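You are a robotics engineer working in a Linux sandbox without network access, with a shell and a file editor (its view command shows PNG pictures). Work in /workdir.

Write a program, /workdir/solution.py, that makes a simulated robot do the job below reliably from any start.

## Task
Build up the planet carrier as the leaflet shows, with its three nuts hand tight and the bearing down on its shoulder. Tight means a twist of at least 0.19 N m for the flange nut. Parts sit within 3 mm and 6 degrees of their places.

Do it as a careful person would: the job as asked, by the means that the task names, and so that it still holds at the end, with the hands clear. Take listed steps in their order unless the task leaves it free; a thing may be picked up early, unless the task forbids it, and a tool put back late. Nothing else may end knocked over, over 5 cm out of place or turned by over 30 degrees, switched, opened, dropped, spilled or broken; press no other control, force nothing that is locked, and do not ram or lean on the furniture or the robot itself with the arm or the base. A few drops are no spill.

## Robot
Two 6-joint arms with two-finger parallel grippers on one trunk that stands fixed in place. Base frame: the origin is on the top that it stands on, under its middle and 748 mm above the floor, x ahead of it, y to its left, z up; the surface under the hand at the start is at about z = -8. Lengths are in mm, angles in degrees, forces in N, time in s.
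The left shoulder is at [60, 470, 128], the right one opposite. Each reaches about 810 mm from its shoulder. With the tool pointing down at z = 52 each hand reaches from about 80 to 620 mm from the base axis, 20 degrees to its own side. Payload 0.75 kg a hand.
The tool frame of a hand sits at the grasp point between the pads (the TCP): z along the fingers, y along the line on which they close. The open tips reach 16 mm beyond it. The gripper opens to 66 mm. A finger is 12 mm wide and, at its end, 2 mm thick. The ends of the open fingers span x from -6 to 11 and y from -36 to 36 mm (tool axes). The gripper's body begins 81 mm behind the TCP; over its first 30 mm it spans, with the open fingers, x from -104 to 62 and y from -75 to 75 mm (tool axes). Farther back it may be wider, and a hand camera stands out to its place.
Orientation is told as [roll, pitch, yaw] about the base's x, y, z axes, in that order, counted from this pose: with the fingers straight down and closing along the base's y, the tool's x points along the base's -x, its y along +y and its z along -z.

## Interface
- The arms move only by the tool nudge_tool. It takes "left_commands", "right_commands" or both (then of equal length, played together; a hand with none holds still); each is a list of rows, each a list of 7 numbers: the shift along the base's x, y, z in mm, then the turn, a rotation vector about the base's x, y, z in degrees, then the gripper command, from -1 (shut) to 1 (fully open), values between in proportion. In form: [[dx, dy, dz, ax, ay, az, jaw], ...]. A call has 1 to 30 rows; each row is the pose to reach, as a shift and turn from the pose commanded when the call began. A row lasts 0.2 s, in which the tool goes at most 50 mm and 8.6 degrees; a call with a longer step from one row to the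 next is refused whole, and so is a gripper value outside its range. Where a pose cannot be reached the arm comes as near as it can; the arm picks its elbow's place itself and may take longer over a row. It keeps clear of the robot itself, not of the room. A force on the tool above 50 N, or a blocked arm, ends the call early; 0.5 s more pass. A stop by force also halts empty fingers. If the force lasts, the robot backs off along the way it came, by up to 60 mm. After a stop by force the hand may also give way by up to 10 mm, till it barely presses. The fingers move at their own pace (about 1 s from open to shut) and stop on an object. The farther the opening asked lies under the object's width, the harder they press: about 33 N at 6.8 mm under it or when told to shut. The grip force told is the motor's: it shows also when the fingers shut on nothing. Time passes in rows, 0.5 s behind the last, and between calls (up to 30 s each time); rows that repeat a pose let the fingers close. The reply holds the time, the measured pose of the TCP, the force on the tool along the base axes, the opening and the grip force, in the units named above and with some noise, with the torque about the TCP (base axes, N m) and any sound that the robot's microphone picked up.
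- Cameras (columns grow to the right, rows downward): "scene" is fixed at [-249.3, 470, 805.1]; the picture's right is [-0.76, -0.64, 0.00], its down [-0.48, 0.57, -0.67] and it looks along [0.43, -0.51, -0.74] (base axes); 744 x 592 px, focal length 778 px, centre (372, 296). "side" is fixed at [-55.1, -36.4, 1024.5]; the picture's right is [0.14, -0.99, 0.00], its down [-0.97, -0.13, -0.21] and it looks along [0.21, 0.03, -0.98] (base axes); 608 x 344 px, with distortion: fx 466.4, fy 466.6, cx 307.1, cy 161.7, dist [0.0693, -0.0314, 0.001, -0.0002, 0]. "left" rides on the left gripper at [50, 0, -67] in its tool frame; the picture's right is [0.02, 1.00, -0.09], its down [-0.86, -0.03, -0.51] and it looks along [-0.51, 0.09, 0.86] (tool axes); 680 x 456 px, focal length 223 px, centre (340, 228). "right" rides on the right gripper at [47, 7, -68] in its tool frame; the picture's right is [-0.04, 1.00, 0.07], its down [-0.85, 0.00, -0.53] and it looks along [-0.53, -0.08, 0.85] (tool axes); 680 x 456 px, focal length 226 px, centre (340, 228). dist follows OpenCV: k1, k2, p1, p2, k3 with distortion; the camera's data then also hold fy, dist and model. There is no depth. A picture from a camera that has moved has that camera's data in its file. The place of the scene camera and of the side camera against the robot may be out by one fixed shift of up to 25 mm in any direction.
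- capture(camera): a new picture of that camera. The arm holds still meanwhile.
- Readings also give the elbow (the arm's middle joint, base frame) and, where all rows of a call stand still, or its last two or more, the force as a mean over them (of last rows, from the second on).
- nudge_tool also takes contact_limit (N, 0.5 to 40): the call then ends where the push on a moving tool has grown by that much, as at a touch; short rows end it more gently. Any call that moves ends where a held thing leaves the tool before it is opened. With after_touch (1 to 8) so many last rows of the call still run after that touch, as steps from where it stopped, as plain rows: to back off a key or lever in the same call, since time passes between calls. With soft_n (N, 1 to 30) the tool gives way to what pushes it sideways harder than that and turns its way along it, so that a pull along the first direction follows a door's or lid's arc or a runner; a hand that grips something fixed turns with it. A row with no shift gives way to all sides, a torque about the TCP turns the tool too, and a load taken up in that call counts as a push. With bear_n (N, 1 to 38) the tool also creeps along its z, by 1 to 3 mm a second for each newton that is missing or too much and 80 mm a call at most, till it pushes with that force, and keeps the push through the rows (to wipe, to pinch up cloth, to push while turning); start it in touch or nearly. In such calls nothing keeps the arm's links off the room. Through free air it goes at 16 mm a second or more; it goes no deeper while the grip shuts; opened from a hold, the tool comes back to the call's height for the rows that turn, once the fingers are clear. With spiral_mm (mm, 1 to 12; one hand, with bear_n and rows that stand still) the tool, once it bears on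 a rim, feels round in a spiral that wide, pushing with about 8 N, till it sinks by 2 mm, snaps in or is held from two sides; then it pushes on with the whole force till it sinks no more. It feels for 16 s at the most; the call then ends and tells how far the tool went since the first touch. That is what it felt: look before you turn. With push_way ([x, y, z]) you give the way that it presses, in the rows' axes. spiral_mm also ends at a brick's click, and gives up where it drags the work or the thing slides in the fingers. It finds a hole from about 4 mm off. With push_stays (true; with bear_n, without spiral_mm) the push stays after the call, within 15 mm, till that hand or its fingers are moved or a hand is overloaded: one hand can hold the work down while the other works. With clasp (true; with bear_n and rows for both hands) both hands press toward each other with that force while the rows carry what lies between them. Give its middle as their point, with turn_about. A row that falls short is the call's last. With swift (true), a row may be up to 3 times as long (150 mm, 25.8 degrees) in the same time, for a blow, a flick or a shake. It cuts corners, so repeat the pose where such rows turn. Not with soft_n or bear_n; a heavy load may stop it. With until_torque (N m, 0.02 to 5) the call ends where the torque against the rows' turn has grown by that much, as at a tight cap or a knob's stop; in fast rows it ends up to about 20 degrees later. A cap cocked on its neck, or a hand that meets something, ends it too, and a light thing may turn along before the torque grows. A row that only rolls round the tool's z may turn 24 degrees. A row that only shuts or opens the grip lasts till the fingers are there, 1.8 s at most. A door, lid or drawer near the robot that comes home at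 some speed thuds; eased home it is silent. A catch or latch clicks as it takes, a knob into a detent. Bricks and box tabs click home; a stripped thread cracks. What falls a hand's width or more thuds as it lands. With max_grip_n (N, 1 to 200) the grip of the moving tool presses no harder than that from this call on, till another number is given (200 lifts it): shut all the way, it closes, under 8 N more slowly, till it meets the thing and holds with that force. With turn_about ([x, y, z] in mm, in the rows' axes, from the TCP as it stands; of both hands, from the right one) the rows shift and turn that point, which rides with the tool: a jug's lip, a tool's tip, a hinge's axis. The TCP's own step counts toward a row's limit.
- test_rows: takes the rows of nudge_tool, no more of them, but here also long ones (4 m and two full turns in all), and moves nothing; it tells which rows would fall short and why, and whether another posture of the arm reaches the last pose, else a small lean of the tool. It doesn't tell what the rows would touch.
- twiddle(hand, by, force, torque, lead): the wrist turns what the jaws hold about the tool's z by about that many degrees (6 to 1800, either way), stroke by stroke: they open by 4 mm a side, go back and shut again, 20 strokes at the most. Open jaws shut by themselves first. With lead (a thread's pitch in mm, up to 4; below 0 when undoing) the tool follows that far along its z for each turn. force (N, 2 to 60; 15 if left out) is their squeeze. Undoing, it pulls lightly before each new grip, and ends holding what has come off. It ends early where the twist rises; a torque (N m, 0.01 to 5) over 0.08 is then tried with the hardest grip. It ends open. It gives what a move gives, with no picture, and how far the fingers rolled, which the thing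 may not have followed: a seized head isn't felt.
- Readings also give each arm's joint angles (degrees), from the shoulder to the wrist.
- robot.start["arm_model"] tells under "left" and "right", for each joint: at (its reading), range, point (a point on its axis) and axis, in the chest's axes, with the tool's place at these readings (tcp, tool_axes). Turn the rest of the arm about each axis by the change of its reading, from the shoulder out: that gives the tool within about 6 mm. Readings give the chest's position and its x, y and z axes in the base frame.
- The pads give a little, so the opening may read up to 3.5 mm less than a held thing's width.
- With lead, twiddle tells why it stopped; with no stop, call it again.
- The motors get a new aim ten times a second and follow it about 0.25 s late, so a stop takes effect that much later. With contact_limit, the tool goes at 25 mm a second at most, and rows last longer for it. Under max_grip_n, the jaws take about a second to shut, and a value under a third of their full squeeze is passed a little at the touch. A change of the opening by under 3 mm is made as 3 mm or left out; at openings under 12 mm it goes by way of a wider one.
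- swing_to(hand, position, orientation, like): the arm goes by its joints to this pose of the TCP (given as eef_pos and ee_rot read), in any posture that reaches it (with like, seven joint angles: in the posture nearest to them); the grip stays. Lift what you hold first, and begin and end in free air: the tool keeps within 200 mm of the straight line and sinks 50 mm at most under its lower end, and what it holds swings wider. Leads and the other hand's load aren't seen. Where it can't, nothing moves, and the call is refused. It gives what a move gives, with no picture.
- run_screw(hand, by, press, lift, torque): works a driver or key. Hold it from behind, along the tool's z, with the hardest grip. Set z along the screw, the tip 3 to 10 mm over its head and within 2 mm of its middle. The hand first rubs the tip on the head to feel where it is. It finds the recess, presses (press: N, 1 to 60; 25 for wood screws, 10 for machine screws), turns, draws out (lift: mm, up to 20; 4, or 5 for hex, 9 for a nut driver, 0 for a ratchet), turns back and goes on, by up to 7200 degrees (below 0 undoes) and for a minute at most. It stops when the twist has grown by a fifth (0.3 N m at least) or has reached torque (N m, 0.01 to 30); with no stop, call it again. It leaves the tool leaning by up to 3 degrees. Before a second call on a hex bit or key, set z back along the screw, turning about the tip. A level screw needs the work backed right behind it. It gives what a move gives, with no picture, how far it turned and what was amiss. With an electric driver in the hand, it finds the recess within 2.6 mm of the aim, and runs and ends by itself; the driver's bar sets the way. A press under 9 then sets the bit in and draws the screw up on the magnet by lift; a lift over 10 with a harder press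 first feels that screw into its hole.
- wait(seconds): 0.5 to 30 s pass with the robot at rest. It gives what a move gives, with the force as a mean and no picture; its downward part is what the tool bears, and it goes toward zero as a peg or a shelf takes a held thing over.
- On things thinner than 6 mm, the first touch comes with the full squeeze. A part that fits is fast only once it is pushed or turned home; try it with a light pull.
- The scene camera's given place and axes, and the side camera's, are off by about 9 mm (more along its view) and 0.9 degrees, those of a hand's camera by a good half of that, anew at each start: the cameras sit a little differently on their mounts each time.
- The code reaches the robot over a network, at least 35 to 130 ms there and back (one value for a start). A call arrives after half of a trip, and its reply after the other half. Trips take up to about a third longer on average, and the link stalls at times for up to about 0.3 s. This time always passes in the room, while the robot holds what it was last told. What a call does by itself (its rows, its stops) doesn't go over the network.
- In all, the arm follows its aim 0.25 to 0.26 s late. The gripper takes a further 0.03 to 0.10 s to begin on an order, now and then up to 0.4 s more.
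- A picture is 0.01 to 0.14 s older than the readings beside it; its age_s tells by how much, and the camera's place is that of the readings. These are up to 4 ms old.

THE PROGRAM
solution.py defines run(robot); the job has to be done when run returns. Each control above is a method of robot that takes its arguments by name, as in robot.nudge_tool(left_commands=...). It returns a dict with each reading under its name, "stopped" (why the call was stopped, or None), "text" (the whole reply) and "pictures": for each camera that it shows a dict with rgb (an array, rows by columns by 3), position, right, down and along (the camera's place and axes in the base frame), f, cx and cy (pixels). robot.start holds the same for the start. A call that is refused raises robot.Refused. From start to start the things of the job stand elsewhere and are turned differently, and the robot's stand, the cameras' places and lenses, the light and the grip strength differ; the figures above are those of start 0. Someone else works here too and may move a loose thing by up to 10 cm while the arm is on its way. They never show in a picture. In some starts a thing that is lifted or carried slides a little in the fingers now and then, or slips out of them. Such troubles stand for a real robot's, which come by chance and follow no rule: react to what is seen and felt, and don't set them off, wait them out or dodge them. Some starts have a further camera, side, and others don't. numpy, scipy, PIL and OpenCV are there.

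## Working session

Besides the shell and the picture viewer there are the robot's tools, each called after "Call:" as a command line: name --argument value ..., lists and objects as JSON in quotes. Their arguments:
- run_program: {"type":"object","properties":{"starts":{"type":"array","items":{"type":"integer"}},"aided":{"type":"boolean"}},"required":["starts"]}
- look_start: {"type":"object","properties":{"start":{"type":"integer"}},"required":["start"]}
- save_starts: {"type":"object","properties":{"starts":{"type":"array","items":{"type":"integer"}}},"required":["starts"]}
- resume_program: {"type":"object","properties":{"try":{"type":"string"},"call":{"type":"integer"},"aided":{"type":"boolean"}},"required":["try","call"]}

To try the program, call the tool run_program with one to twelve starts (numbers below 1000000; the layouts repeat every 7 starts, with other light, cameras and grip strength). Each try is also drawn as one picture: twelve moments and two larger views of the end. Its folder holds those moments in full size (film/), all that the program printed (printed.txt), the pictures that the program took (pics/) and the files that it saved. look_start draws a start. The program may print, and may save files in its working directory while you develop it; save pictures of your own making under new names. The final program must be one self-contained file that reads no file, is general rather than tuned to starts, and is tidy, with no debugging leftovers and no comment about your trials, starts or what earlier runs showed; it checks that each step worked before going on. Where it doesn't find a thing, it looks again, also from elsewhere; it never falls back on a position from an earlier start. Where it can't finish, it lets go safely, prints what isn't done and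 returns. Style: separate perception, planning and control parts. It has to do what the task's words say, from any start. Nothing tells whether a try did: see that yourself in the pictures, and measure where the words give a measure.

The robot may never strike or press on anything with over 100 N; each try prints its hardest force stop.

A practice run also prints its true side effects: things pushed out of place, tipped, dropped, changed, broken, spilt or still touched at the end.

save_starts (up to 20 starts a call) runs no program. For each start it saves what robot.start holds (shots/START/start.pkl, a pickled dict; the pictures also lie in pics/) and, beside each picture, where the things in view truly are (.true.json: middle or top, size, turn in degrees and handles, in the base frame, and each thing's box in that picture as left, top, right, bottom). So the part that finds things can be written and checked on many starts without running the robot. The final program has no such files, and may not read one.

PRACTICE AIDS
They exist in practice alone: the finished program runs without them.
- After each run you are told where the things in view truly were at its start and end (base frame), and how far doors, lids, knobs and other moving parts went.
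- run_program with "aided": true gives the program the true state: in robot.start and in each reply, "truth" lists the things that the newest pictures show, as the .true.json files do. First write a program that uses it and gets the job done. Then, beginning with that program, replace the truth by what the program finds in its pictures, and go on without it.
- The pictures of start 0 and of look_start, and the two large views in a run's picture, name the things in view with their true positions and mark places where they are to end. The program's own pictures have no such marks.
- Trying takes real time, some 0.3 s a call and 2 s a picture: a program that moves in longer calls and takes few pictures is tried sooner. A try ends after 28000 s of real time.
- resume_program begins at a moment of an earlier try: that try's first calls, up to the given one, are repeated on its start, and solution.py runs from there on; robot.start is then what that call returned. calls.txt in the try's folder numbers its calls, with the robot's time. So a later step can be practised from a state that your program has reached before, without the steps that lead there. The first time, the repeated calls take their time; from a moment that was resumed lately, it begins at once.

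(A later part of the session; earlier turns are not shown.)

```bash
cd /workdir && cat src/40_scene.py
```

```text
# ==================================================================================================
# Perception: the scene, and the arms' calibration on it
# ==================================================================================================

VIEW_SPREAD = np.repeat([0.25, 0.05 * DEG], 3)
UNCALIBRATED = np.repeat([20.0, 5 * DEG], 3)
WORK_AREA = (-60.0, -520.0, 400.0, 520.0)
SEEN = 0.3
SURELY_SEEN = 0.45


def camera_rows(points, gradient, eye):
    """Pixels that edge points move along their normals when the camera shifts and turns."""
    return -np.c_[gradient, np.cross(points - eye, gradient)]


def finger_edges(opening):
    points, tangents = [], []
    for finger in fingers(opening):
        for first, last, count in FINGER_EDGES:
            points.append(np.linspace(finger[first], finger[last], count + 2)[1:-1])
            tangents.append(np.tile(unit(finger[last] - finger[first]), (count, 1)))
    return np.vstack(points), np.vstack(tangents)


def fit_freely(part, view, reach):
    """A big part as one view shows it, whose camera may be far from where it is thought to be."""
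    level = level_shifts(reach, 2.0)
    rises = np.arange(-(reach // 8), reach // 8 + 1) * 4.0
    shifts = np.vstack([level + unit(view.camera.p - part.pose.p) * rise for rise in rises])
    turns = all_turns(part.shape) if reach < 8 else np.radians([0, -3, 3, -6, 6])
    part = align(part, [view], (), shifts, turns)
    part = fit(part, [view], spread=UNCALIBRATED, blurs=(4, 3, 3, 2, 2, 1.5, 1, 1))
    return part, agreement(part, [view])


class Scene:
    """What is known: the table's height, the kit's size, the parts and the arms' errors."""

    def __init__(self, chains):
        self.chains = list(chains)
        self.table, self.scale, self.parts = -8.0, 1.0, []
        for chain in self.chains:
            chain.errors[:] = 0

    def loose(self, shape):
        """The parts of a kind that are not mounted, whether they stand or have fallen."""
        return [part for part in self.parts if part.shape.name == shape.name]

    @property
    def carrier(self):
        return self.parts[0]

    def discover_carrier(self, view):
        """Looks for the carrier in one view of an arm that need not be calibrated."""
        trials = [fit_freely(part, view, 2.0)
                  for scale in np.arange(0.86, 1.16, 0.03)
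                  for part in spot(CARRIER, [view], scale, self.table, WORK_AREA, 2, pitch=2.0)]
        part, score = max(trials, key=lambda trial: trial[1], default=(None, 0))
        if score < SEEN:
            return False
        self.scale = part.scale
        self.parts = [part.at(Pose.upright(np.r_[part.pose.p[:2], self.table], part.pose.yaw))]
        view.camera = self.carrier.pose @ part.pose.inverse() @ view.camera
        return True

    def register(self, view):
        """Places a view's camera by the carrier; False if the view does not show it."""
        best, best_score = None, SEEN
        for reach in (8.0, 32.0):
            part, score = fit_freely(self.carrier, view, reach)
            if score > best_score:
                best, best_score = part, score
            if score > 0.5:
                break
        if best:
            view.camera = self.carrier.pose @ best.pose.inverse() @ view.camera
        return best is not None

    def misfit(self, view):
        """How far the carrier seems to shift if the camera is put where the arm's model has it."""
        seen = view.camera.inverse().apply(self.carrier.pose.p)
        return np.linalg.norm(view.chain.camera(view.q).apply(seen) - self.carrier.pose.p)

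    def adjust(self, views, blurs):
        """Bundle adjustment: fits the cameras, the arms' errors and the scene to all views."""
        spread = np.concatenate([Chain.ERROR_SPREAD] * len(self.chains) + [(8.0, 0.08)]
                                + [(30.0, 30.0, 0.5)] * len(self.parts))
        for blur in blurs:
            state = np.concatenate([chain.errors for chain in self.chains]
                                   + [(self.table + 8, self.scale - 1), [0] * 3 * len(self.parts)])
            normal, right, solved = np.diag(spread ** -2.0), -state / spread ** 2, []
            for view in views:
                system = self._equations(view, blur, len(spread))
                system = system.T @ system
                solved.append(np.linalg.solve(system[:6, :6], system[:6, 6:]))
                reduced = system[6:-1, 6:] - system[6:-1, :6] @ solved[-1]
                normal, right = normal + reduced[:, :-1], right + reduced[:, -1]
            step = np.linalg.solve(normal, right)
            for view, camera in zip(views, solved):
                view.camera = view.camera.stepped(camera @ np.r_[-step, 1])
            self._apply(step)

    def _equations(self, view, blur, count):
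        """Weighted rows of one view: its camera's step, the common unknowns, the wanted value."""
        errors = len(Chain.ERROR_SPREAD)
        own, common = 6 + errors * self.chains.index(view.chain), 6 + errors * len(self.chains)
        tie = np.zeros((6, count + 7))
        tie[:, :6] = np.eye(6)
        tie[:, own:own + errors] = -view.chain.error_jacobian(view.q)
        tie[:, -1] = view.camera.step_to(view.chain.camera(view.q))
        blocks = [tie / VIEW_SPREAD[:, None]]

        mount, (points, tangents) = view.chain.mount(), finger_edges(view.opening)
        normals = view.normals(points, tangents, mount)
        offset, weight = view.nearest_edges(view.project(points, mount), normals, 2 * blur)
        rows = np.zeros((len(points), count + 7))
        gradient = view.gradient(points, normals, mount)
        rows[:, own + errors - 6:own + errors] = camera_rows(points, gradient, mount.p)
        rows[:, -1] = offset
        blocks.append(rows * np.sqrt(0.005 * weight)[:, None])

        for index, part in enumerate(self.parts):
            matched = view.faces(part) and view.match(part, self.parts, blur)
            if matched and (len(self.parts) == 1 or agreement(part, [view], self.parts) > 0.2):
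                points, gradient, offset, weight = matched
                arms, first = points - part.pose.p, common + 2 + 3 * index
                rows = np.zeros((len(points), count + 7))
                rows[:, :6] = camera_rows(points, gradient, view.camera.p)
                rows[:, common] = gradient[:, 2]
                rows[:, common + 1] = (gradient * arms).sum(1) / self.scale * (index == 0)
                rows[:, first:first + 3] = np.c_[gradient[:, :2], np.cross(arms, gradient)[:, 2]]
                rows[:, -1] = offset
                blocks.append(rows * np.sqrt(weight)[:, None])
        return np.vstack(blocks)

    def _apply(self, step):
        for chain in self.chains:
            chain.errors, step = chain.errors + step[:len(chain.errors)], step[len(chain.errors):]
        self.table, self.scale = self.table + step[0], self.scale + step[1]
        for part, (x, y, turn) in zip(self.parts, step[2:].reshape(-1, 3)):
            part.pose, part.scale = part.pose.stepped(np.r_[x, y, step[0], 0, 0, turn]), self.scale

    def detect(self, shape, views, count):
        """Up to `count` parts of a shape that stand on the table and are not yet in the scene."""
        trials = []
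        for part in spot(shape, views, self.scale, self.table, WORK_AREA, 3 * len(self.parts) + 6):
            near = [view for view in views if view.faces(part)]
            if near and has_room(part, self.parts):
                trials.append(locate(part, near, self.parts, 2.0))
        return likeliest(trials, SEEN)[:count]

    def tiles(self):
        """Places 60 mm apart that cover the table and the carrier's top."""
        deck = self.carrier.shape.solids[self.carrier.shape.solids[:, 2] > 60, 4].max()
        return np.vstack([box_points(np.arange(-40, 460, 60), np.arange(-540, 541, 60), [self.table]),
                          self.carrier.pose.p + box_points((-30, 30), (-30, 30), [deck * self.scale])])

    def scan(self, shape, views, tiles, least):
        """Parts of a kind around the tiles, standing or fallen, that are not yet in the scene."""
        is_carrier = shape is self.carrier.shape
        others, yaw = (self.parts[1:], self.carrier.pose.yaw) if is_carrier else (self.parts, 0.0)
        trials = []
        for kind, tile in itertools.product([shape] + FALLEN, tiles):
            part = Part(kind, Pose.upright(tile, yaw), self.scale)
            near = [view for view in views if kind.name == shape.name and view.faces(part)]
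            shifts = level_shifts(30, 2.0) if near else []
            shifts = shifts[has_room(part, others, shifts)] if near else []
            if len(shifts):
                near.sort(key=lambda view: apart(view.project(tile), view.centre * (1, 0.6)))
                part = align(part, near[:3], (), shifts, all_turns(kind)[::3])
                trials.append(locate(part, near, others, 2.0))
        P('scan', [(p.shape.name, FALLEN.index(p.shape) if p.shape in FALLEN else -1, p.pose.p.round().tolist(), round(p.pose.yaw / DEG), round(float(s), 2)) for p, s in sorted(trials, key=lambda t: -t[1])[:4]])  #dev
        return likeliest(trials, least)

    def follow(self, part, view, hidden_by=(), trust=1.0):
        """Measures a part anew; returns how far it has moved, or None if it is not to be seen."""
        others = [other for other in self.parts if other is not part] + list(hidden_by)
        z = self.table if part.pose.p[2] < self.table + 7 else part.pose.p[2]
        level = part.at(Pose.upright(np.r_[part.pose.p[:2], z], part.pose.yaw))
        found = fit(level, [view], others, np.r_[trust, trust, ON_TABLE[2:5], trust / part.radius])
        score = agreement(found, [view], others)
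        moved, moved_score = locate(level, [view], others, 6.0)
        if moved_score > score + 0.08:
            found, score = moved, moved_score
        P('follow', part.shape.name, found.pose.p - part.pose.p, round(wrap(found.pose.yaw - part.pose.yaw) / DEG, 1), round(score, 2), round(moved_score, 2)); draw(view, [found] + others, 'follow')  #dev
        if score < SEEN:
            return None
        distance, part.pose = apart(found.pose.p, part.pose.p), found.pose
        return distance

    def seated(self, fitting, place):
        """The part as it is to sit on the carrier."""
        pose = Pose.upright(self.carrier.point((*place, fitting.seat)), self.carrier.pose.yaw)
        return Part(fitting.shape, pose, self.scale)

    def on_seat(self, fitting, place, view):
        """The part that a view shows on its counterpart and how far it stands proud, or None."""
        seated, big = self.seated(fitting, place), fitting.shape is COVER
        way = (fitting.entry - fitting.seat) * self.scale
        part = align(seated, [view], self.parts, np.outer(np.arange(-2, way + 4, 0.5), UP),
                     (0.0,) if big else all_turns(fitting.shape))
        slack = np.r_[0.15, 0.15, 3.0, 0.2 * DEG, 0.2 * DEG, 0.1] * (10 if big else 1)
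        part = fit(part, [view], self.parts, slack)
        score, proud = agreement(part, [view], self.parts), part.pose.p[2] - seated.pose.p[2]
        P('on_seat', part.shape.name, round(proud, 2), round(score, 2), round(part.pose.tilt / DEG, 1)); draw(view, [part, self.carrier], 'seat')  #dev
        return (part, proud) if score > SURELY_SEEN and proud < way - 2.5 else None


def has_room(part, others, shifts=np.zeros(3)):
    """Whether a part's core stays out of the others, for each of the shifts."""
    columns = np.vstack([other.columns() for other in others] + [MAST[:1]])
    columns = columns[columns[:, 3] > part.pose.p[2] + 2]
    core = part.radius if isinstance(part.shape, Shape) else part.columns()[:, 2].min() / 2
    gaps = apart((part.pose.p + shifts)[..., None, :2], columns[:, :2]) - columns[:, 2]
    return gaps.min(axis=-1) > core - 5


def likeliest(trials, least):
    """Of parts with their scores, the best first, those that reach `least` and don't overlap."""
    found = []
    for part, score in sorted(trials, key=lambda trial: -trial[1]):
        if score > least and has_room(part, found):
            found.append(part)
    return found


def measure_hold(part, hold, view):
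    """A held part's pose in the tool, which it may have left by sliding; None if it isn't seen."""
    big = part.shape is COVER
    tilt = (2.0 if big else 0.1) * DEG
    before = part.at(view.tool @ hold)
    turns = all_turns(part.shape) if not big else np.radians(np.arange(-20, 21, 2))
    slid = align(before, [view], (), np.outer(np.arange(-10, 16, 0.5), UP), turns)
    slid = fit(slid, [view], (), np.r_[0.3, 0.3, 3.0, tilt, tilt, 0.1])
    score = agreement(slid, [view])
    P('hold', part.shape.name, view.tool.R.T @ (slid.pose.p - before.pose.p), view.tool.R.T @ before.pose.step_to(slid.pose)[3:] / DEG, round(agreement(before, [view]), 2), round(score, 2)); draw(view, [slid], 'hold')  #dev
    return view.tool.inverse() @ slid.pose if score > SEEN else None
```

```bash
cd /workdir && cat src/50_plan.py src/60_arm.py
```

```text
# ==================================================================================================
# Planning
# ==================================================================================================

HOVER = 32.0
FINGER_ROOM = 14.0
GRIP_X = 3.0
WIDE_OPEN = 66.0
LEANS = (0, -8, 8, -16, 16, -24, 24, 32)
MAST = [(0, 0, 58, 62), (0, 0, 50, 138), (-15, 0, 40, 200), (-40, 0, 40, 270), (-70, 0, 40, 340)]
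FINGER_SECTIONS = np.array([(-70, -32, 24, 8, 40), (-40, -22, 20, 5, 26), (-10, -11, 14, 2, 12),
                            (16, -2, 9, 0, 2)], float)  # z, then the spans in x and in y


def finger_points():
    layers = []
    for z in np.linspace(-70, 16, 15):
        x0, x1, y0, y1 = (np.interp(z, FINGER_SECTIONS[:, 0], c) for c in FINGER_SECTIONS.T[1:])
        layers.append(box_points(np.linspace(x0, x1, 5), np.linspace(y0, y1, 3), [z]))
    return np.vstack(layers)


FINGER_POINTS = finger_points()
BODY_POINTS = np.vstack([
    box_points(np.linspace(-104, 62, 7), np.linspace(-75, 75, 7), (-81, -110)),
    box_points((-125, -50, 0, 50), (-50, 0, 50), (-150,)),
    box_points((-50, 0, 50), (-50, 0, 50), (-200,)),
    box_points((35, 55, 75), (-22, 0, 22), (-58, -90))])


class Move(NamedTuple):
    """An arm, the part that it takes, and the tool's yaw at both ends and its lean."""
    chain: Chain
    part: Part
    yaw: float
    lean: float
    last_yaw: float


class Planner:
    """Chooses poses and routes that the arms reach and that keep clear of everything."""

    def __init__(self, scene):
        self.scene = scene

    def clearance(self, tool, opening, ignore=()):
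        """The gripper's least distance from the parts, the robot's stand and the unseen room."""
        finger = FINGER_POINTS + (0, opening / 2, 0)
        points = tool.apply(np.vstack([finger, finger * (1, -1, 1), BODY_POINTS]))
        columns = list(MAST)
        for chain in self.scene.chains:
            columns += [(*chain.shoulder[:2], 110, 25), (*chain.shoulder[:2], 65, 150)]
        for part in self.scene.parts:
            if part not in ignore:
                for x, y, radius, _, top in part.shape.solids:
                    x, y, top = part.point((x, y, top))
                    columns.append((x, y, radius * part.scale, top))
        columns = np.array([column for column in columns if column[3] > points[:, 2].min()] + MAST)
        beside = apart(points[:, None, :2], columns[:, :2]) - columns[:, 2]
        return min(np.maximum(beside, points[:, 2:] - columns[:, 3]).min(), self._room(points))

    def _room(self, points):
        """The table is free among the parts; beyond them things may rise like a leaning board."""
        around = np.array([heading(a)[:2] for a in np.arange(12) * np.pi / 6])
        free = [part.pose.p[:2] + around * (part.radius + 30) for part in self.scene.parts]
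        free += [chain.shoulder[:2] + around * 200 for chain in self.scene.chains]
        hull = cv2.convexHull(np.float32(np.vstack(free)))[:, 0]
        outward = unit(np.roll(hull, -1, axis=0) - hull) @ [[0, -1], [1, 0]]
        beyond = ((points[:, None, :2] - hull) * outward).sum(axis=2).max(axis=1)
        return (0.7 * (points[:, 2] - self.scene.table) - beyond).min()

    @staticmethod
    def home(chain):
        position = np.array([190.0, 0.62 * chain.shoulder[1], 200.0])
        return tool_pose(position, azimuth(position - chain.shoulder))

    def viewpoint(self, chain, target, height, turn=0.0, lean=0.0, roll=0.0):
        """A tool pose whose camera sees `target`; `turn` counts from the way the arm points."""
        yaw = azimuth(target - chain.shoulder) + turn
        tool = tool_pose((0, 0, self.scene.table + height), yaw, lean, roll)
        camera = tool @ chain.mount()
        sight = camera.R @ (0, -0.35, 1)
        seen = camera.p + sight * (self.scene.table - camera.p[2]) / sight[2]
        return tool.shifted((target - seen) * (1, 1, 0))

    def is_safe(self, chain, tool, opening, margin=12.0):
        return chain.solve(tool) is not None and self.clearance(tool, opening) > margin

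    def calibration_poses(self, chain):
        """Views of the carrier in which each wrist joint takes several angles."""
        variants = itertools.cycle([(150, 5, 0), (105, -8, 14), (125, 20, -14), (100, 0, 0),
                                    (135, 16, 16), (115, -6, -16)])
        poses = [self.viewpoint(chain, self.scene.carrier.pose.p, height, *np.radians([turn, *tilt]))
                 for turn, (height, *tilt) in zip(np.linspace(-120, 120, 16), variants)]
        return [pose for pose in poses if self.is_safe(chain, pose, WIDE_OPEN)]

    def survey_poses(self, chain, targets, turn=0.0):
        """For each target the lowest safe view from above."""
        poses = []
        for target in targets:
            choices = (self.viewpoint(chain, np.r_[target, 0], height, turn + more * DEG, 12 * DEG)
                       for height in (140, 180, 220) for more in (0, 40, -40, 80, -80))
            poses += itertools.islice((p for p in choices if self.is_safe(chain, p, WIDE_OPEN)), 1)
        return poses

    def route(self, chain, q, goal, opening):
        """Waypoints from the present pose up, across and down to the goal."""
        level = self.scene.table + max([part.height for part in self.scene.parts] + [65]) + 58
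        start, end = (pose.shifted(UP * max(level - pose.p[2], 0)) for pose in (chain.tool(q), goal))
        higher = [pose.shifted(UP * max(level + 60 - pose.p[2], 0)) for pose in (start, end)]
        best, best_clearance = None, -np.inf
        for between in ([], higher, [self.home(chain)], [higher[0], self.home(chain), higher[1]]):
            waypoints = [start, *between, end]
            path = chain.path(q, waypoints + [goal], 40.0, 8 * DEG)
            if path:
                tools = [tool for tool in map(chain.tool, path) if tool.p[2] > level - 1]
                clearance = min(self.clearance(tool, opening) for tool in tools)
                if clearance > best_clearance + 2:
                    best, best_clearance = waypoints + [goal], clearance
                if clearance > 15:
                    break
        if best is None:
            raise Failure("the arm has no way there")
        return best

    def open_width(self, fitting):
        return min(fitting.width * self.scene.scale + FINGER_ROOM, WIDE_OPEN)

    def grip_pose(self, foot, tips, yaw, lean=0.0, across=GRIP_X):
        """The tool around an upright part, with its fingertips `tips` above the part's foot."""
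        tool = tool_pose((0, 0, 0), yaw, lean)
        middle = foot + UP * (tips * self.scene.scale + 5 + 5 * abs(lean))
        return tool.shifted(middle - tool.apply((across, 0, FINGER_TIP - 5)))

    def merit(self, chain, tool, rise, opening, ignore=()):
        """How good a pose is that the tool comes down to from `rise` above; -inf if it won't do."""
        room = self.clearance(tool, opening, ignore)
        if room < 2:
            return -np.inf
        q, above = chain.solve(tool), chain.solve(tool.shifted(UP * rise))
        if q is None or above is None or above[2] < 32 * DEG or abs(q[5]) > 160 * DEG:
            return -np.inf
        return min(room, 9.0) - abs(q[5])

    def best_grip(self, chain, pose, fitting, lean, ignore=()):
        """The best way to stand around a part at a pose: its merit and the tool's yaw."""
        yaws = pose.yaw + np.radians(np.arange(0, 360, 60 if fitting.shape is NUT else 10))
        return max((self.merit(chain, self.grip_pose(pose.p, fitting.tips, yaw, lean), 90.0,
                               self.open_width(fitting), ignore), yaw) for yaw in yaws)

    def plan_move(self, fitting, parts, target, leans=LEANS):
        """Which arm takes which of the parts to the target pose, and how; None if there's no way."""
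        for lean in np.radians(leans):
            moves = []
            for chain in self.scene.chains:
                arrival, last_yaw = self.best_grip(chain, target, fitting, lean)
                for part in parts if arrival > -np.inf else ():
                    departure, yaw = self.best_grip(chain, part.pose, fitting, lean, [part])
                    if departure > -np.inf:
                        moves.append((departure + arrival, Move(chain, part, yaw, lean, last_yaw)))
            if moves:
                return max(moves, key=lambda move: move[0])[1]
        return None

    def free_spots(self, part):
        """Roomy places on the table, those first that lie on a short way to the carrier."""
        spots = box_points(np.arange(40, 300, 15), np.arange(-330, 331, 15), [self.scene.table])
        others = [(other.pose.p, other.radius) for other in self.scene.parts if other is not part]
        room = np.min([apart(spots, p) - r for p, r in others + [(np.zeros(3), 100)]], axis=0)
        way = apart(spots, part.pose.p) + 2 * apart(spots, self.scene.carrier.pose.p)
        return [Pose.upright(spots[i], part.pose.yaw) for i in np.argsort(way)
                if room[i] > part.radius + 28 and self._room(spots[i:i + 1]) > part.radius + 30]

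    def holding_pose(self, chain, part, hold, target, yaw):
        """The tool's pose that has a held part upright at the target, at about the given yaw."""
        turn = wrap(yaw + np.pi - (target @ hold.inverse()).yaw)
        if part.shape is COVER:
            turn -= wrap(turn, COVER.period)
        return target @ Pose.upright((0, 0, 0), turn) @ hold.inverse()

    def roll_range(self, chain, q, opening):
        """The angles between which the last joint can roll without the gripper meeting anything."""
        ends = []
        for way in (-1, 1):
            end = q[5]
            for angle in np.arange(q[5], way * 161 * DEG, way * 10 * DEG):
                if self.clearance(chain.tool(np.r_[q[:5], angle]), opening) < 2:
                    break
                end = angle
            ends.append(end)
        return ends


# ==================================================================================================
# Control
# ==================================================================================================

class Arm:
    """Moves one arm.  Its joints are soft and stick, so it is steered by what they read."""

    STIFFNESS = np.repeat([200e3, 30e3], 3)  # N mm per radian

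    def __init__(self, robot, hand):
        self.robot, self.hand = robot, hand
        self.chain = Chain(robot.start["arm_model"][hand], robot.start["chest position"])
        self._read(robot.start)
        self.aim, self.lead = self.q.copy(), np.zeros(6)
        self.asked_opening = WIDE_OPEN
        self.chain.told_mount = self.told.inverse() @ read_camera(robot.start["pictures"][hand])

    def _read(self, reply):
        self.told = read_tool(reply, self.hand)
        angles = np.radians(reply[self.hand + "_joint angles"])[MOVING_JOINTS]
        self.q = self.chain.joints_of(self.told, angles)
        self.opening = reply[self.hand + "_opening"]
        self.force = np.array(reply[self.hand + "_ft_force"])
        self.twist = reply[self.hand + "_torque"][2]
        self.stopped = reply["stopped"]

    @property
    def tool(self):
        return self.chain.tool(self.q)

    def look(self):
        picture = self.robot.capture(camera=self.hand)["pictures"][self.hand]
        self.q = self.chain.joints_of(read_camera(picture) @ self.chain.told_mount.inverse(), self.q)
        return View(picture, self.chain, self.q, self.opening)

    def _send(self, aims, **options):
        """One call that leads the arm through the given joint aims."""
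        start = self.chain.told_tool(self.aim)
        steps = [start.step_to(self.chain.told_tool(aim)) for aim in aims]
        jaw = 2 * self.asked_opening / WIDE_OPEN - 1
        rows = [np.round(np.r_[step[:3], step[3:] / DEG, jaw], 4).tolist() for step in steps]
        self._read(self.robot.nudge_tool(**{self.hand + "_commands": rows}, **options))
        self.aim = (self.q if self.stopped else aims[-1]).copy()
        if self.stopped: P('STOP', self.stopped)  #dev

    def glide(self, waypoints, stride=35.0):
        """Moves along straight lines through the waypoints, and ends within some mm of the last."""
        path = self.chain.path(self.aim, waypoints, stride, 7.5 * DEG)
        if path is None:
            raise Failure("a pose is out of reach")
        path.append(path[-1])
        for chunk in np.array_split(path, 1 + len(path) // 22):
            self._send(chunk)
            if self.stopped:
                raise Failure("the %s arm was stopped: %s" % (self.hand, self.stopped))

    def miss(self, goal, tip):
        """Where a point of the tool is, counted from where it is at the goal."""
        return self.tool.apply(tip) - goal.apply(tip)

    def step(self, goal, tip, drop, firmly=False):
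        """Sinks by `drop` and steers `tip` toward the plumb line through its goal.

        The wrist sticks least, so it does the fine steering.
        """
        wanted = self.chain.solve(goal.shifted(UP * self.miss(goal, tip)[2]), self.q)
        if wanted is None:
            raise Failure("a pose is out of reach")
        miss, jacobian = wanted - self.q, self.chain.jacobian(self.q, self.tool.apply(tip))
        change = miss * np.r_[[0.6 if firmly else 0.15] * 3, 0, 0, 0.6]
        sideways = (jacobian @ (0.7 * miss - 0.5 * change))[:2]
        change[3:5] = np.linalg.solve(jacobian[:2, 3:5], sideways)
        change += np.linalg.solve(jacobian, [0, 0, -drop, 0, 0, 0])
        self._send([self.aim + change / 2, self.aim + change])

    def descend(self, goal, tip, tolerance=0.6):
        """Sinks along the plumb line to about the goal, ever slower; False if it meets something."""
        unloaded = self.force[2]
        for _ in range(40):
            miss = self.miss(goal, tip)
            height, off = miss[2], np.hypot(*miss[:2])
            if -2.0 < height < 1.0 and off < tolerance:
                break
            if self.force[2] - unloaded > 9.0:
                return False
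            if height < 1.0:
                tolerance += 0.08
            drop = np.clip(height / 3, 1.5, 8) if height >= 1.0 else 0.6 * height
            self.step(goal, tip, drop, height > 10 or off > 2.5)
        return True

    def _give(self, force, tip):
        """How far the joints' aims must lead for the tip to press down with a force."""
        return -force * self.chain.jacobian(self.q, self.tool.apply(tip))[2] / self.STIFFNESS

    def press(self, tip, depth, force):
        """Pushes straight down till the tip has sunk by `depth` or no longer sinks under `force`."""
        start, self.lead, unloaded, push = self.tool, self.aim - self.q, self.force[2], 0.0
        sunk = 0.0
        for _ in range(40):
            ahead = min(2.5 if sunk < 6 else 5.0, depth + 1.5 - sunk)
            aim = self.chain.solve(start.shifted(-UP * (sunk + ahead)), self.q)
            if aim is None:
                break
            self._ease_to(aim + self.lead + self._give(push, tip), 2)
            before, sunk, load = sunk, -self.miss(start, tip)[2], self.force[2] - unloaded
            P('  press', self.miss(start, tip).round(1), round(push, 1), self.force, self.opening)  #dev
            if self.stopped or sunk > depth or (load > force and sunk < before + 0.5):
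                break
            if sunk < before + 0.6 * ahead:
                push = min(push + np.clip(0.6 * (force + 1.5 - load), -3, 2 + push / 2), 1.3 * force)
            else:
                push = max(push - 1.0, 0.0)
        return sunk

    def relax(self):
        """Takes the load off after pressing."""
        self._ease_to(self.q + self.lead, 4)

    def _ease_to(self, aim, rows, **options):
        self._send(np.linspace(self.aim, aim, rows + 1)[1:], **options)

    def roll(self, angle, pace, drop=0.0, **options):
        """Turns the last joint, by `pace` a row, while the tool sinks by `drop`."""
        change = np.linalg.solve(self.chain.jacobian(self.q, self.tool.p), [0, 0, -drop, 0, 0, 0])
        change[5] += angle
        calls = 1 + int(abs(angle) / min(165 * DEG, 29 * pace))
        for _ in range(calls):
            self._ease_to(self.aim + change / calls, 1 + int(abs(angle) / calls / pace), **options)
            if self.stopped:
                return

    def rest(self):
        """Holds still, so that force and torque are read as means."""
        self._send([self.aim] * 4)

    def rise(self, height):
        self.glide([self.chain.tool(self.aim).shifted(UP * height)], 10.0)

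    def set_opening(self, opening):
        self.asked_opening = min(opening, WIDE_OPEN)
        for _ in range(6):
            before = self.opening
            self._send([self.aim] * 3)
            if min(abs(self.opening - before), abs(self.opening - self.asked_opening) / 3) < 0.5:
                return
```

```bash
cd /workdir && cat src/70_job.py
```

```text
# ==================================================================================================
# The job
# ==================================================================================================

FINGERTIPS = np.array([GRIP_X, 0.0, 12.0])
GRIP_HOLDS = 12.0  # N along the fingers that a part takes without sliding
THREAD_PITCH = 1.3
TIGHT = 0.36  # N m as read, of which the wrist's friction is about 0.06


class Job:
    def __init__(self, robot):
        self.robot = robot
        self.arms = [Arm(robot, hand) for hand in HANDS]
        self.scene = Scene(arm.chain for arm in self.arms)
        self.planner = Planner(self.scene)
        self.to_do = [(fitting, place) for fitting in LEAFLET for place in fitting.places]
        self.busy = None
        self.lost_at = None

    def run(self):
        for arm in self.arms:
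            arm.glide([self.planner.home(arm.chain)])
        self.get_bearings()
        while self.to_do:
            self.mount_somehow(*self.to_do[0])
            self.to_do.pop(0)
        self.use(None)

    # ---- moving about ----------------------------------------------------------------------------

    def use(self, arm):
        """Only one arm is out at a time."""
        if self.busy not in (None, arm):
            self.travel(self.busy, self.planner.home(self.busy.chain))
        self.busy = arm

    def travel(self, arm, goal):
        self.use(arm)
        route = self.planner.route(arm.chain, arm.aim, goal, arm.opening)
        arm.glide(route, 35.0 if arm.asked_opening else 22.0)

    def arm_of(self, chain):
        return next(arm for arm in self.arms if arm.chain is chain)

    # ---- looking about ---------------------------------------------------------------------------

    def get_bearings(self):
        views, overview = [self.find_carrier()], []
        for arm in self.arms:
            self.calibrate(arm, views)
            overview += self.survey(arm)
        for shape, count in KIT.items():
            if shape is not CARRIER:
                self.scene.parts += self.scene.detect(shape, overview, count)
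        self.scene.adjust(views + overview, (2, 1.5, 1, 1))
        dev_bearings(self, views, overview)  #dev

    def find_carrier(self):
        for (x, y), arm in itertools.product([(200, 0), (130, 60), (270, 80), (200, 200)], self.arms):
            target = np.array([x, y * np.sign(arm.chain.shoulder[1]), 0.0])
            pose = self.planner.viewpoint(arm.chain, target, 175.0)
            if self.planner.is_safe(arm.chain, pose, WIDE_OPEN):
                self.travel(arm, pose)
                view = arm.look()
                if self.scene.discover_carrier(view):
                    return view
        raise Failure("the carrier is not to be seen")

    def calibrate(self, arm, views):
        self.use(arm)
        for pose in self.planner.calibration_poses(arm.chain):
            arm.glide([pose])
            view = arm.look()
            if self.scene.register(view):
                views.append(view)
                self.scene.adjust(views, (1.5,))
        self.scene.adjust(views, (3, 2, 1.5, 1))

    def survey(self, arm, targets=None, turn=0.0):
        side = np.sign(arm.chain.shoulder[1])
        if targets is None:
            targets = np.multiply([(280, 110), (170, 110), (50, 120), (50, 230), (160, 230),
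                                   (280, 230), (290, 360), (270, 450), (180, 350), (80, 320)],
                                  (1, side))
        views = []
        arm.asked_opening = WIDE_OPEN
        for pose in self.planner.survey_poses(arm.chain, targets, turn):
            self.travel(arm, pose)
            views.append(arm.look())
        return views

    def search(self, shape):
        """Looks for a part: first around where one went missing, then all over the table."""
        rounds = [(arm, None, turn * DEG) for turn in (0, 50) for arm in self.arms]
        if self.lost_at is not None:
            arm = min(self.arms, key=lambda arm: apart(arm.chain.shoulder, self.lost_at))
            around = self.lost_at[:2] + 55 * np.array([(0, 0), (1, 1), (1, -1), (-1, -1), (-1, 1)])
            rounds = [(arm, around, 0.0), (arm, around, -50 * DEG)] + rounds
        for arm, targets, turn in rounds:
            found = self.scene.detect(shape, self.survey(arm, targets, turn), 1)
            P('search', shape.name, [p.pose.p for p in found])  #dev
            if found:
                self.scene.parts += found
                return
        raise Failure("no %s is to be seen" % shape.name)

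    def forget(self, part, place):
        if part in self.scene.parts:
            self.scene.parts.remove(part)
        self.lost_at = place

    def confirm(self, arm, part, leeway):
        """Looks whether a part still stands where it did."""
        moved = self.scene.follow(part, arm.look(), trust=2.0)
        if moved is None:
            self.forget(part, part.pose.p)
        if moved is None or moved > leeway:
            raise Failure("the %s has moved" % part.shape.name)

    # ---- taking and putting ----------------------------------------------------------------------

    def take(self, move, fitting):
        """Picks a part up; returns its pose in the tool."""
        arm, part = self.arm_of(move.chain), move.part
        across = 0.0 if part.shape is NUT and not move.lean else GRIP_X
        P('TAKE', self.robot.n, arm.hand, part.shape.name, part.pose.p, np.array(move[2:]) / DEG)  #dev

        def grip(rise=0.0):
            pose = self.planner.grip_pose(part.pose.p, fitting.tips, move.yaw, move.lean, across)
            return pose.shifted(UP * rise)

        over_top = part.height - fitting.tips * part.scale + 6
        arm.asked_opening = self.planner.open_width(fitting)
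        self.travel(arm, grip(over_top + 22))
        self.confirm(arm, part, 4.0)
        arm.descend(grip(over_top), FINGERTIPS, 2.0)
        self.confirm(arm, part, 1.5)
        if not arm.descend(grip(), FINGERTIPS, 0.8):
            raise Failure("the fingers met something beside the %s" % part.shape.name)
        arm.set_opening(0.0)
        P('shut', arm.miss(grip(), FINGERTIPS), arm.opening - fitting.width * part.scale)  #dev
        if not self.holds(arm, fitting):
            raise Failure("the fingers missed the %s" % part.shape.name)
        self.confirm(arm, part, 5.0)
        hold = arm.tool.inverse() @ part.pose
        self.forget(part, part.pose.p)
        arm.rise(25.0)
        return hold

    def holds(self, arm, fitting):
        return -4.0 < arm.opening - fitting.width * self.scene.scale < 2.0

    def check_hold(self, arm, fitting, part, hold, view):
        hold = measure_hold(part, hold, view) if self.holds(arm, fitting) else None
        if hold is None:
            raise Failure("the %s has slipped" % part.shape.name)
        return hold

    def relay(self, fitting):
        """Moves a part that can't go straight to its seat to a better place on the table."""
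        part = self.scene.all(fitting.shape)[0]
        for spot_pose in self.planner.free_spots(part)[:12]:
            move = self.planner.plan_move(fitting, [part], spot_pose)
            if move:
                break
        else:
            raise Failure("no hand can get at the %s" % part.shape.name)
        arm, hold = self.arm_of(move.chain), self.take(move, fitting)
        P('RELAY', spot_pose.p)  #dev
        for height in (HOVER, 3.0):
            goal = self.planner.holding_pose(arm.chain, part, hold, spot_pose, move.last_yaw)
            if height == HOVER:
                self.travel(arm, goal.shifted(UP * height))
                hold = self.check_hold(arm, fitting, part, hold, arm.look())
            else:
                arm.descend(goal.shifted(UP * height), hold.p, 3.0)
        arm.press(hold.p, 6.0, 3.0)
        arm.relax()
        part.pose = Pose.upright(np.r_[(arm.tool @ hold).p[:2], self.scene.table],
                                 (arm.tool @ hold).yaw)
        self.scene.parts.append(part)
        arm.set_opening(self.planner.open_width(fitting))
        arm.rise(part.height + 10)
        self.confirm(arm, part, 6.0)

    # ---- mounting --------------------------------------------------------------------------------

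    def mount_somehow(self, fitting, place):
        for attempt in range(4):
            try:
                return self.mount(fitting, place)
            except Failure as trouble:
                P('FAILURE', self.robot.n, trouble); print(self.robot.n, trouble)  #dev
                if attempt == 3:
                    raise
                self.recover(fitting)

    def recover(self, fitting):
        arm = self.busy
        draw(arm.look(), [], 'trouble')  #dev
        if arm.asked_opening == 0 and arm.opening > 5:
            raise Failure("still holding")
        if arm.asked_opening == 0:
            self.lost_at = arm.tool.p
        arm.set_opening(self.planner.open_width(fitting))

    def mount(self, fitting, place):
        scene, seat = self.scene, self.scene.seat_pose(place, fitting.seat)
        if not scene.all(fitting.shape):
            self.search(fitting.shape)
        leans = (0,) if fitting.shape is NUT else LEANS
        move = self.planner.plan_move(fitting, scene.all(fitting.shape), seat, leans)
        if move is None:
            self.relay(fitting)
            move = self.planner.plan_move(fitting, scene.all(fitting.shape), seat, leans)
        if move is None:
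            raise Failure("no hand can bring the %s to its seat" % fitting.shape.name)
        arm = self.arm_of(move.chain)
        self.insert(arm, fitting, place, move, self.take(move, fitting))
        if fitting.shape is NUT:
            self.screw_down(arm, fitting, place)
        arm.set_opening(self.planner.open_width(fitting))
        arm.rise(move.part.height - fitting.tips * scene.scale + 16)
        self.press_home(arm, fitting, place)
        scene.carrier.shape = scene.carrier.shape.joined(fitting.shape, np.r_[place, fitting.seat])

    def insert(self, arm, fitting, place, move, hold):
        """Brings a held part over its seat and pushes it on as far as the grip allows."""
        scene, part = self.scene, move.part

        def over_entry(height):
            entry = scene.seat_pose(place, fitting.entry).shifted(UP * height)
            return self.planner.holding_pose(arm.chain, part, hold, entry, move.last_yaw)

        def look(trust):
            nonlocal hold
            view = arm.look()
            hold = self.check_hold(arm, fitting, part, hold, view)
            if part.shape is not COVER:
                scene.follow(scene.carrier, view, [part.at(view.tool @ hold)], trust)
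            return view

        self.travel(arm, over_entry(HOVER + 8))
        for attempt in range(4):
            look(1.0)
            arm.descend(over_entry(12.0), hold.p, 2.0)
            look(0.5)
            arm.descend(over_entry(2.0), hold.p)
            P('above', self.robot.n, arm.miss(over_entry(0), hold.p), (arm.q / DEG).round())  #dev
            way = arm.miss(over_entry(0.0), hold.p)[2] + (fitting.entry - fitting.seat) * scene.scale
            sunk = arm.press(hold.p, way + 1.0, 5.0 if part.shape is NUT else GRIP_HOLDS)
            arm.relax()
            P('pressed', round(way - sunk, 1))  #dev
            view = arm.look()
            if part.shape is not COVER:
                scene.follow(scene.carrier, view, [part.at(view.tool @ hold)], 0.5)
            _, height = scene.on_seat(fitting, place, view)
            if height is not None and height < fitting.entry - 2.5:
                return
            P('RETRY'); print(self.robot.n, 'retry', part.shape.name)  #dev
            arm.rise(sunk + 25)
        raise Failure("the %s does not go on" % part.shape.name)

    def inspect(self, arm, fitting, place):
        """The part on a seat, and how far it stands above its place."""
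        scene, view = self.scene, arm.look()
        expected = Part(fitting.shape, scene.seat_pose(place, fitting.seat), scene.scale)
        if fitting.shape is not COVER:
            scene.follow(scene.carrier, view, [expected])
        part, height = scene.on_seat(fitting, place, view)
        if part is None:
            raise Failure("the %s is not on its seat" % fitting.shape.name)
        return part, (height - fitting.seat) * scene.scale

    def press_home(self, arm, fitting, place):
        """Presses on a part with the fingertips if it stands proud; on the bearing in any case."""
        opening, face = fitting.face
        for attempt in range(4):
            part, proud = self.inspect(arm, fitting, place)
            if proud < 1.5 and (attempt or fitting.shape is not BEARING):
                return
            P('TAMP', proud); print('tamp', part.shape.name, round(proud, 1))  #dev
            touch = self.planner.grip_pose(part.pose.p, face, arm.tool.yaw + np.pi)
            arm.set_opening(opening * self.scene.scale)
            arm.descend(touch.shifted(UP * 3), FINGERTIPS)
            sunk = arm.press(FINGERTIPS, proud + 7, 34.0)
            P('tamped', arm.miss(touch, FINGERTIPS))  #dev
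            arm.relax()
            arm.rise(part.height - face * part.scale + 20)
            arm.set_opening(self.planner.open_width(fitting))
        raise Failure("the %s does not go home" % fitting.shape.name)

    def screw_down(self, arm, fitting, place):
        """Runs a held nut down its stud, stroke by stroke, and tightens it."""
        clockwise = np.sign(arm.chain.jacobian(arm.q, arm.tool.p)[5, 5]) * -1
        opening = self.planner.open_width(fitting) - 2
        first, last = self.planner.roll_range(arm.chain, arm.q, opening)[::int(clockwise)]
        P('range', first / DEG, last / DEG)  #dev
        proud, pitch = 10.0, THREAD_PITCH * self.scene.scale
        for _ in range(40):
            stroke = last - arm.aim[5]
            arm.roll(stroke, (22 if proud > 2 else 10) * DEG, pitch * abs(stroke) / (2 * np.pi),
                     until_torque=0.12)
            snug = bool(arm.stopped)
            P('stroke', self.robot.n, round(arm.q[5] / DEG), arm.force, arm.twist, arm.opening)  #dev
            arm.set_opening(opening)
            back = (arm.q[5] - first) * clockwise // NUT.period
            if snug:
                back = min(back, 1) * ((last - arm.q[5]) * clockwise < 70 * DEG)
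            arm.roll(-clockwise * back * NUT.period, 22 * DEG)
            proud = self.regrip(arm, fitting, place, GRIP_X if snug else 0.0)
            if snug and self.tighten(arm, clockwise):
                return
        raise Failure("a nut does not get tight")

    def regrip(self, arm, fitting, place, across):
        """Takes a nut on its stud by its flats; returns how far it still stands proud."""
        for _ in range(4):
            nut, proud = self.inspect(arm, fitting, place)
            yaw = arm.tool.yaw + np.pi + wrap(nut.pose.yaw - arm.tool.yaw, NUT.period)
            goal = self.planner.grip_pose(nut.pose.p, fitting.tips + 0.5, yaw, 0.0, across)
            arm.descend(goal, FINGERTIPS, 0.9)
            arm.set_opening(0.0)
            P('regrip', arm.miss(goal, FINGERTIPS), goal.step_to(arm.tool)[3:] / DEG, arm.opening)  #dev
            if self.holds(arm, fitting):
                return proud
            arm.set_opening(self.planner.open_width(fitting))
            arm.rise(6.0)
        raise Failure("the fingers don't get hold of a nut")

    def tighten(self, arm, clockwise):
        """Turns the nut on in small steps, leaning on it so that the carrier stays put."""
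        arm.press(FINGERTIPS, 4.0, 12.0)
        tight = False
        for _ in range(30):
            arm.roll(clockwise * 2 * DEG, 2 * DEG)
            P(' tighten', round(arm.q[5] / DEG, 1), arm.tool.p.round(1), arm.force, arm.twist, arm.opening)  #dev
            if arm.twist > TIGHT:
                arm.rest()
                tight = arm.twist > TIGHT - 0.03
                P(' rest', arm.twist)  #dev
            if tight or arm.stopped:
                break
        arm.relax()
        return tight


def run(robot):
    Job(robot).run()
```

```bash
cd /workdir && cat dev/build.sh dev/dev.py dev/job.py dev/off.py dev/mont.py; ls runs shots | head -80; ls tmp
```

```text
#!/bin/bash
# build.sh            -> release build (no #dev lines) ; build.sh dev/dev.py dev/job.py -> dev build
cd /workdir
cat src/*.py | grep -v '#dev$' > dev/lib.py
if [ $# = 0 ]; then cp dev/lib.py solution.py; else cat src/*.py "$@" > solution.py; fi
python3 -m py_compile solution.py dev/lib.py && rm -rf __pycache__


# ---- dev harness ----
import pickle, time, os, sys, traceback
np.set_printoptions(precision=2,suppress=True,linewidth=220)
LOG=[];NPIC=[0]
def P(*a): print(*a,file=open("dbg.txt","a"))
class Spy:
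    def __init__(s,r):
        s._r=r; s.start=r.start; s.Refused=r.Refused; s.n=0; s.truth=None; LOG.append(('start',None,s._strip(r.start)))
    def _strip(s,r):
        d={k:v for k,v in r.items() if k!='pictures'}
        d['pictures']={c:dict(p) for c,p in (r.get('pictures') or {}).items()}
        return d
    def __getattr__(s,name):
        def f(**k):
            r=getattr(s._r,name)(**k); s.n+=1; LOG.append((name,k,s._strip(r))); s.last=r if 'time_s' in r else getattr(s,'__dict__').get('last')
            if r.get('truth'): s.truth=r['truth']
            return r
        return f
_vi=View.__init__
def _vinit(s,picture,*a):
    _vi(s,picture,*a); s.rgb=np.asarray(picture['rgb']); s.n=len(LOG)-1
View.__init__=_vinit
def draw(view,parts,name,k=2):
    im=cv2.resize(np.ascontiguousarray(view.rgb[...,::-1]),None,fx=k,fy=k,interpolation=cv2.INTER_CUBIC)
    for p in parts:
        pts,_=view.edges_of(p,parts)
        if len(pts):
            for u in (view.project(pts)+.5)*k-.5: cv2.circle(im,tuple(int(v) for v in np.round(u*8)),8,(0,255,0),-1,cv2.LINE_AA,3)
    os.makedirs('ov',exist_ok=True); cv2.imwrite(f'ov/{view.n:04d}_{name}.jpg',im)
def errs(ch): return ch.errors/np.repeat([DEG,DEG,1,DEG,1,1,DEG],3)
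def run(robot):
    spy=Spy(robot)
    try: main(spy)
    except Exception: P(traceback.format_exc()); print(traceback.format_exc()[-90:])
    finally: pickle.dump(LOG,open('log.pkl','wb'))
def savestate(J):
    S=J.scene
    pickle.dump(([(a.chain.errors,a.chain.told_mount.R,a.chain.told_mount.p,a.aim) for a in J.arms],S.table,S.scale,[(p.shape.name,p.pose.R,p.pose.p) for p in S.parts],J.robot.start['arm_model']),open('state.pkl','wb'))
def dev_bearings(J,W,V):
    S=J.scene; savestate(J)
    for p in S.parts: P('found',p.shape.name,p.pose.p,round(agreement(p,[v for v in V+W if v.faces(p)],S.parts),2))
    P('scale',S.scale,'table',S.table,'n',len(W),len(V),'call',J.robot.n)
    for a in J.arms: P('errs',errs(a.chain))
    P('misfit',np.array([S.misfit(w) for w in W]))
    if len(S.parts)<15: print('only',len(S.parts))
def main(robot):
    J=Job(robot); J.run(); P('DONE')
"""offline helpers: load(run) -> L, chains, scene, mk(i) view of call i"""
import sys,pickle,time; sys.path.insert(0,'/workdir/dev')
from lib import *
from mont import mont
np.set_printoptions(precision=2,suppress=True,linewidth=220)
SH={s.name:s for s in KIT}
def load(run,state=None):
    L=pickle.load(open(f'/workdir/runs/{run}/log.pkl','rb')); st=L[0][2]
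    A,table,scale,parts,model=pickle.load(open(f'/workdir/runs/{state or run}/state.pkl','rb'))[:5]
    ch={h:Chain(model[h],st['chest position']) for h in HANDS}; S=Scene(ch.values())
    for h,a in zip(HANDS,A): ch[h].errors=a[0]; ch[h].told_mount=Pose(a[1],a[2])
    S.table,S.scale=table,scale; S.parts=[Part(SH[n],Pose(R,p),scale) for n,R,p in parts]
    def qof(i,h):
        rd=next(d for _,_,d in L[i::-1] if 'left_eef_pos' in d)
        return ch[h].joints_of(read_tool(rd,h),np.radians(rd[h+'_joint angles'])[MOVING_JOINTS]),rd
    def mk(i):
        h=L[i][1]['camera']; q,rd=qof(i,h)
        v=View(L[i][2]['pictures'][h],ch[h],q,rd[h+'_opening']); v.rgb=np.asarray(L[i][2]['pictures'][h]['rgb']); v.n=i; v.hand=h
        return v
    mk.q=qof; mk.all=[i for i,l in enumerate(L) if l[0]=='capture' and l[1]['camera'] in HANDS]
    return L,ch,S,mk
def draw(view,parts,k=2,others=None,crop=None):
    im=cv2.resize(np.ascontiguousarray(view.rgb[...,::-1]),None,fx=k,fy=k,interpolation=cv2.INTER_CUBIC)
    for p in parts:
        pts,_=view.edges_of(p,parts if others is None else others)
        if len(pts):
            for u in (view.project(pts)+.5)*k-.5: cv2.circle(im,tuple(int(v) for v in np.round(u*8)),8,(0,255,0),-1,cv2.LINE_AA,3)
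    if crop is not None:
        c,w=crop; u=(view.project(np.array(c))+.5)*k
        im=cv2.getRectSubPix(im,(w,w),(float(int(u[0]))+.5,float(int(u[1]))+.5))
    return im
def moves(L,ch,h,aim,qof):
    """per nudge of hand h: i, aim, q, tau (Nm)"""
    c=ch[h]; T=c.told_tool(aim); out=[]; e=c.errors
    for i,(n,k,d) in enumerate(L):
        if n=='nudge_tool' and h+'_commands' in k:
            r=np.array(k[h+'_commands'][-1]); T=T.stepped(np.r_[r[:3],r[3:6]*DEG]); q=qof(i,h)[0]
            c.errors=e*0; a=c.solve(T,q); J=c.jacobian(q,c.tool(q).p); c.errors=e
            tau=-J.T@np.r_[np.array(d[h+'_ft_force'])/1000,d[h+'_torque']]
            out.append((i,a,q,tau,J))
    return out
import sys,cv2,numpy as np
def mont(ims,cols,out=None,scale=1):
    h=max(i.shape[0] for i in ims);w=max(i.shape[1] for i in ims)
    rows=(len(ims)+cols-1)//cols
    m=np.zeros((rows*h,cols*w,3),np.uint8)
    for k,i in enumerate(ims):
        m[k//cols*h:k//cols*h+i.shape[0],k%cols*w:k%cols*w+i.shape[1]]=i
    if scale!=1: m=cv2.resize(m,None,fx=scale,fy=scale,interpolation=cv2.INTER_AREA if scale<1 else cv2.INTER_CUBIC)
    if out: cv2.imwrite(out,m)
    return m
if __name__=='__main__':
    mont([cv2.imread(f) for f in sys.argv[3:]],int(sys.argv[2]),sys.argv[1])
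runs:
002_start1
003_start0
004_start0
004_start12
004_start3
004_start4
005_start3
006_start3
007_start3
008_start3
009_start3
010_start3
011_start3
012_start3
013_start3
014_start3
015_start0
016_start0
016_start3

shots:
0
1
10
11
12
13
14
15
16
17
18
19
2
3
4
5
6
7
8
9
a.png
a.py
all.pkl
all2.pkl
b.png
fing.py
fit1.py
fit2.py
fit3.py
fit4.py
fit5.py
lay.py
m.jpg
m.png
m0.png
m1.png
m2.png
src_v1
survey.py
t1.py
t10.py
t11.py
t2.py
t3.py
t4.py
t5.py
t6.py
t7.py
t8.py
t9.py
tr_016_start0_left.npy
tr_016_start0_right.npy
tr_016_start3_left.npy
tr_016_start3_right.npy
```

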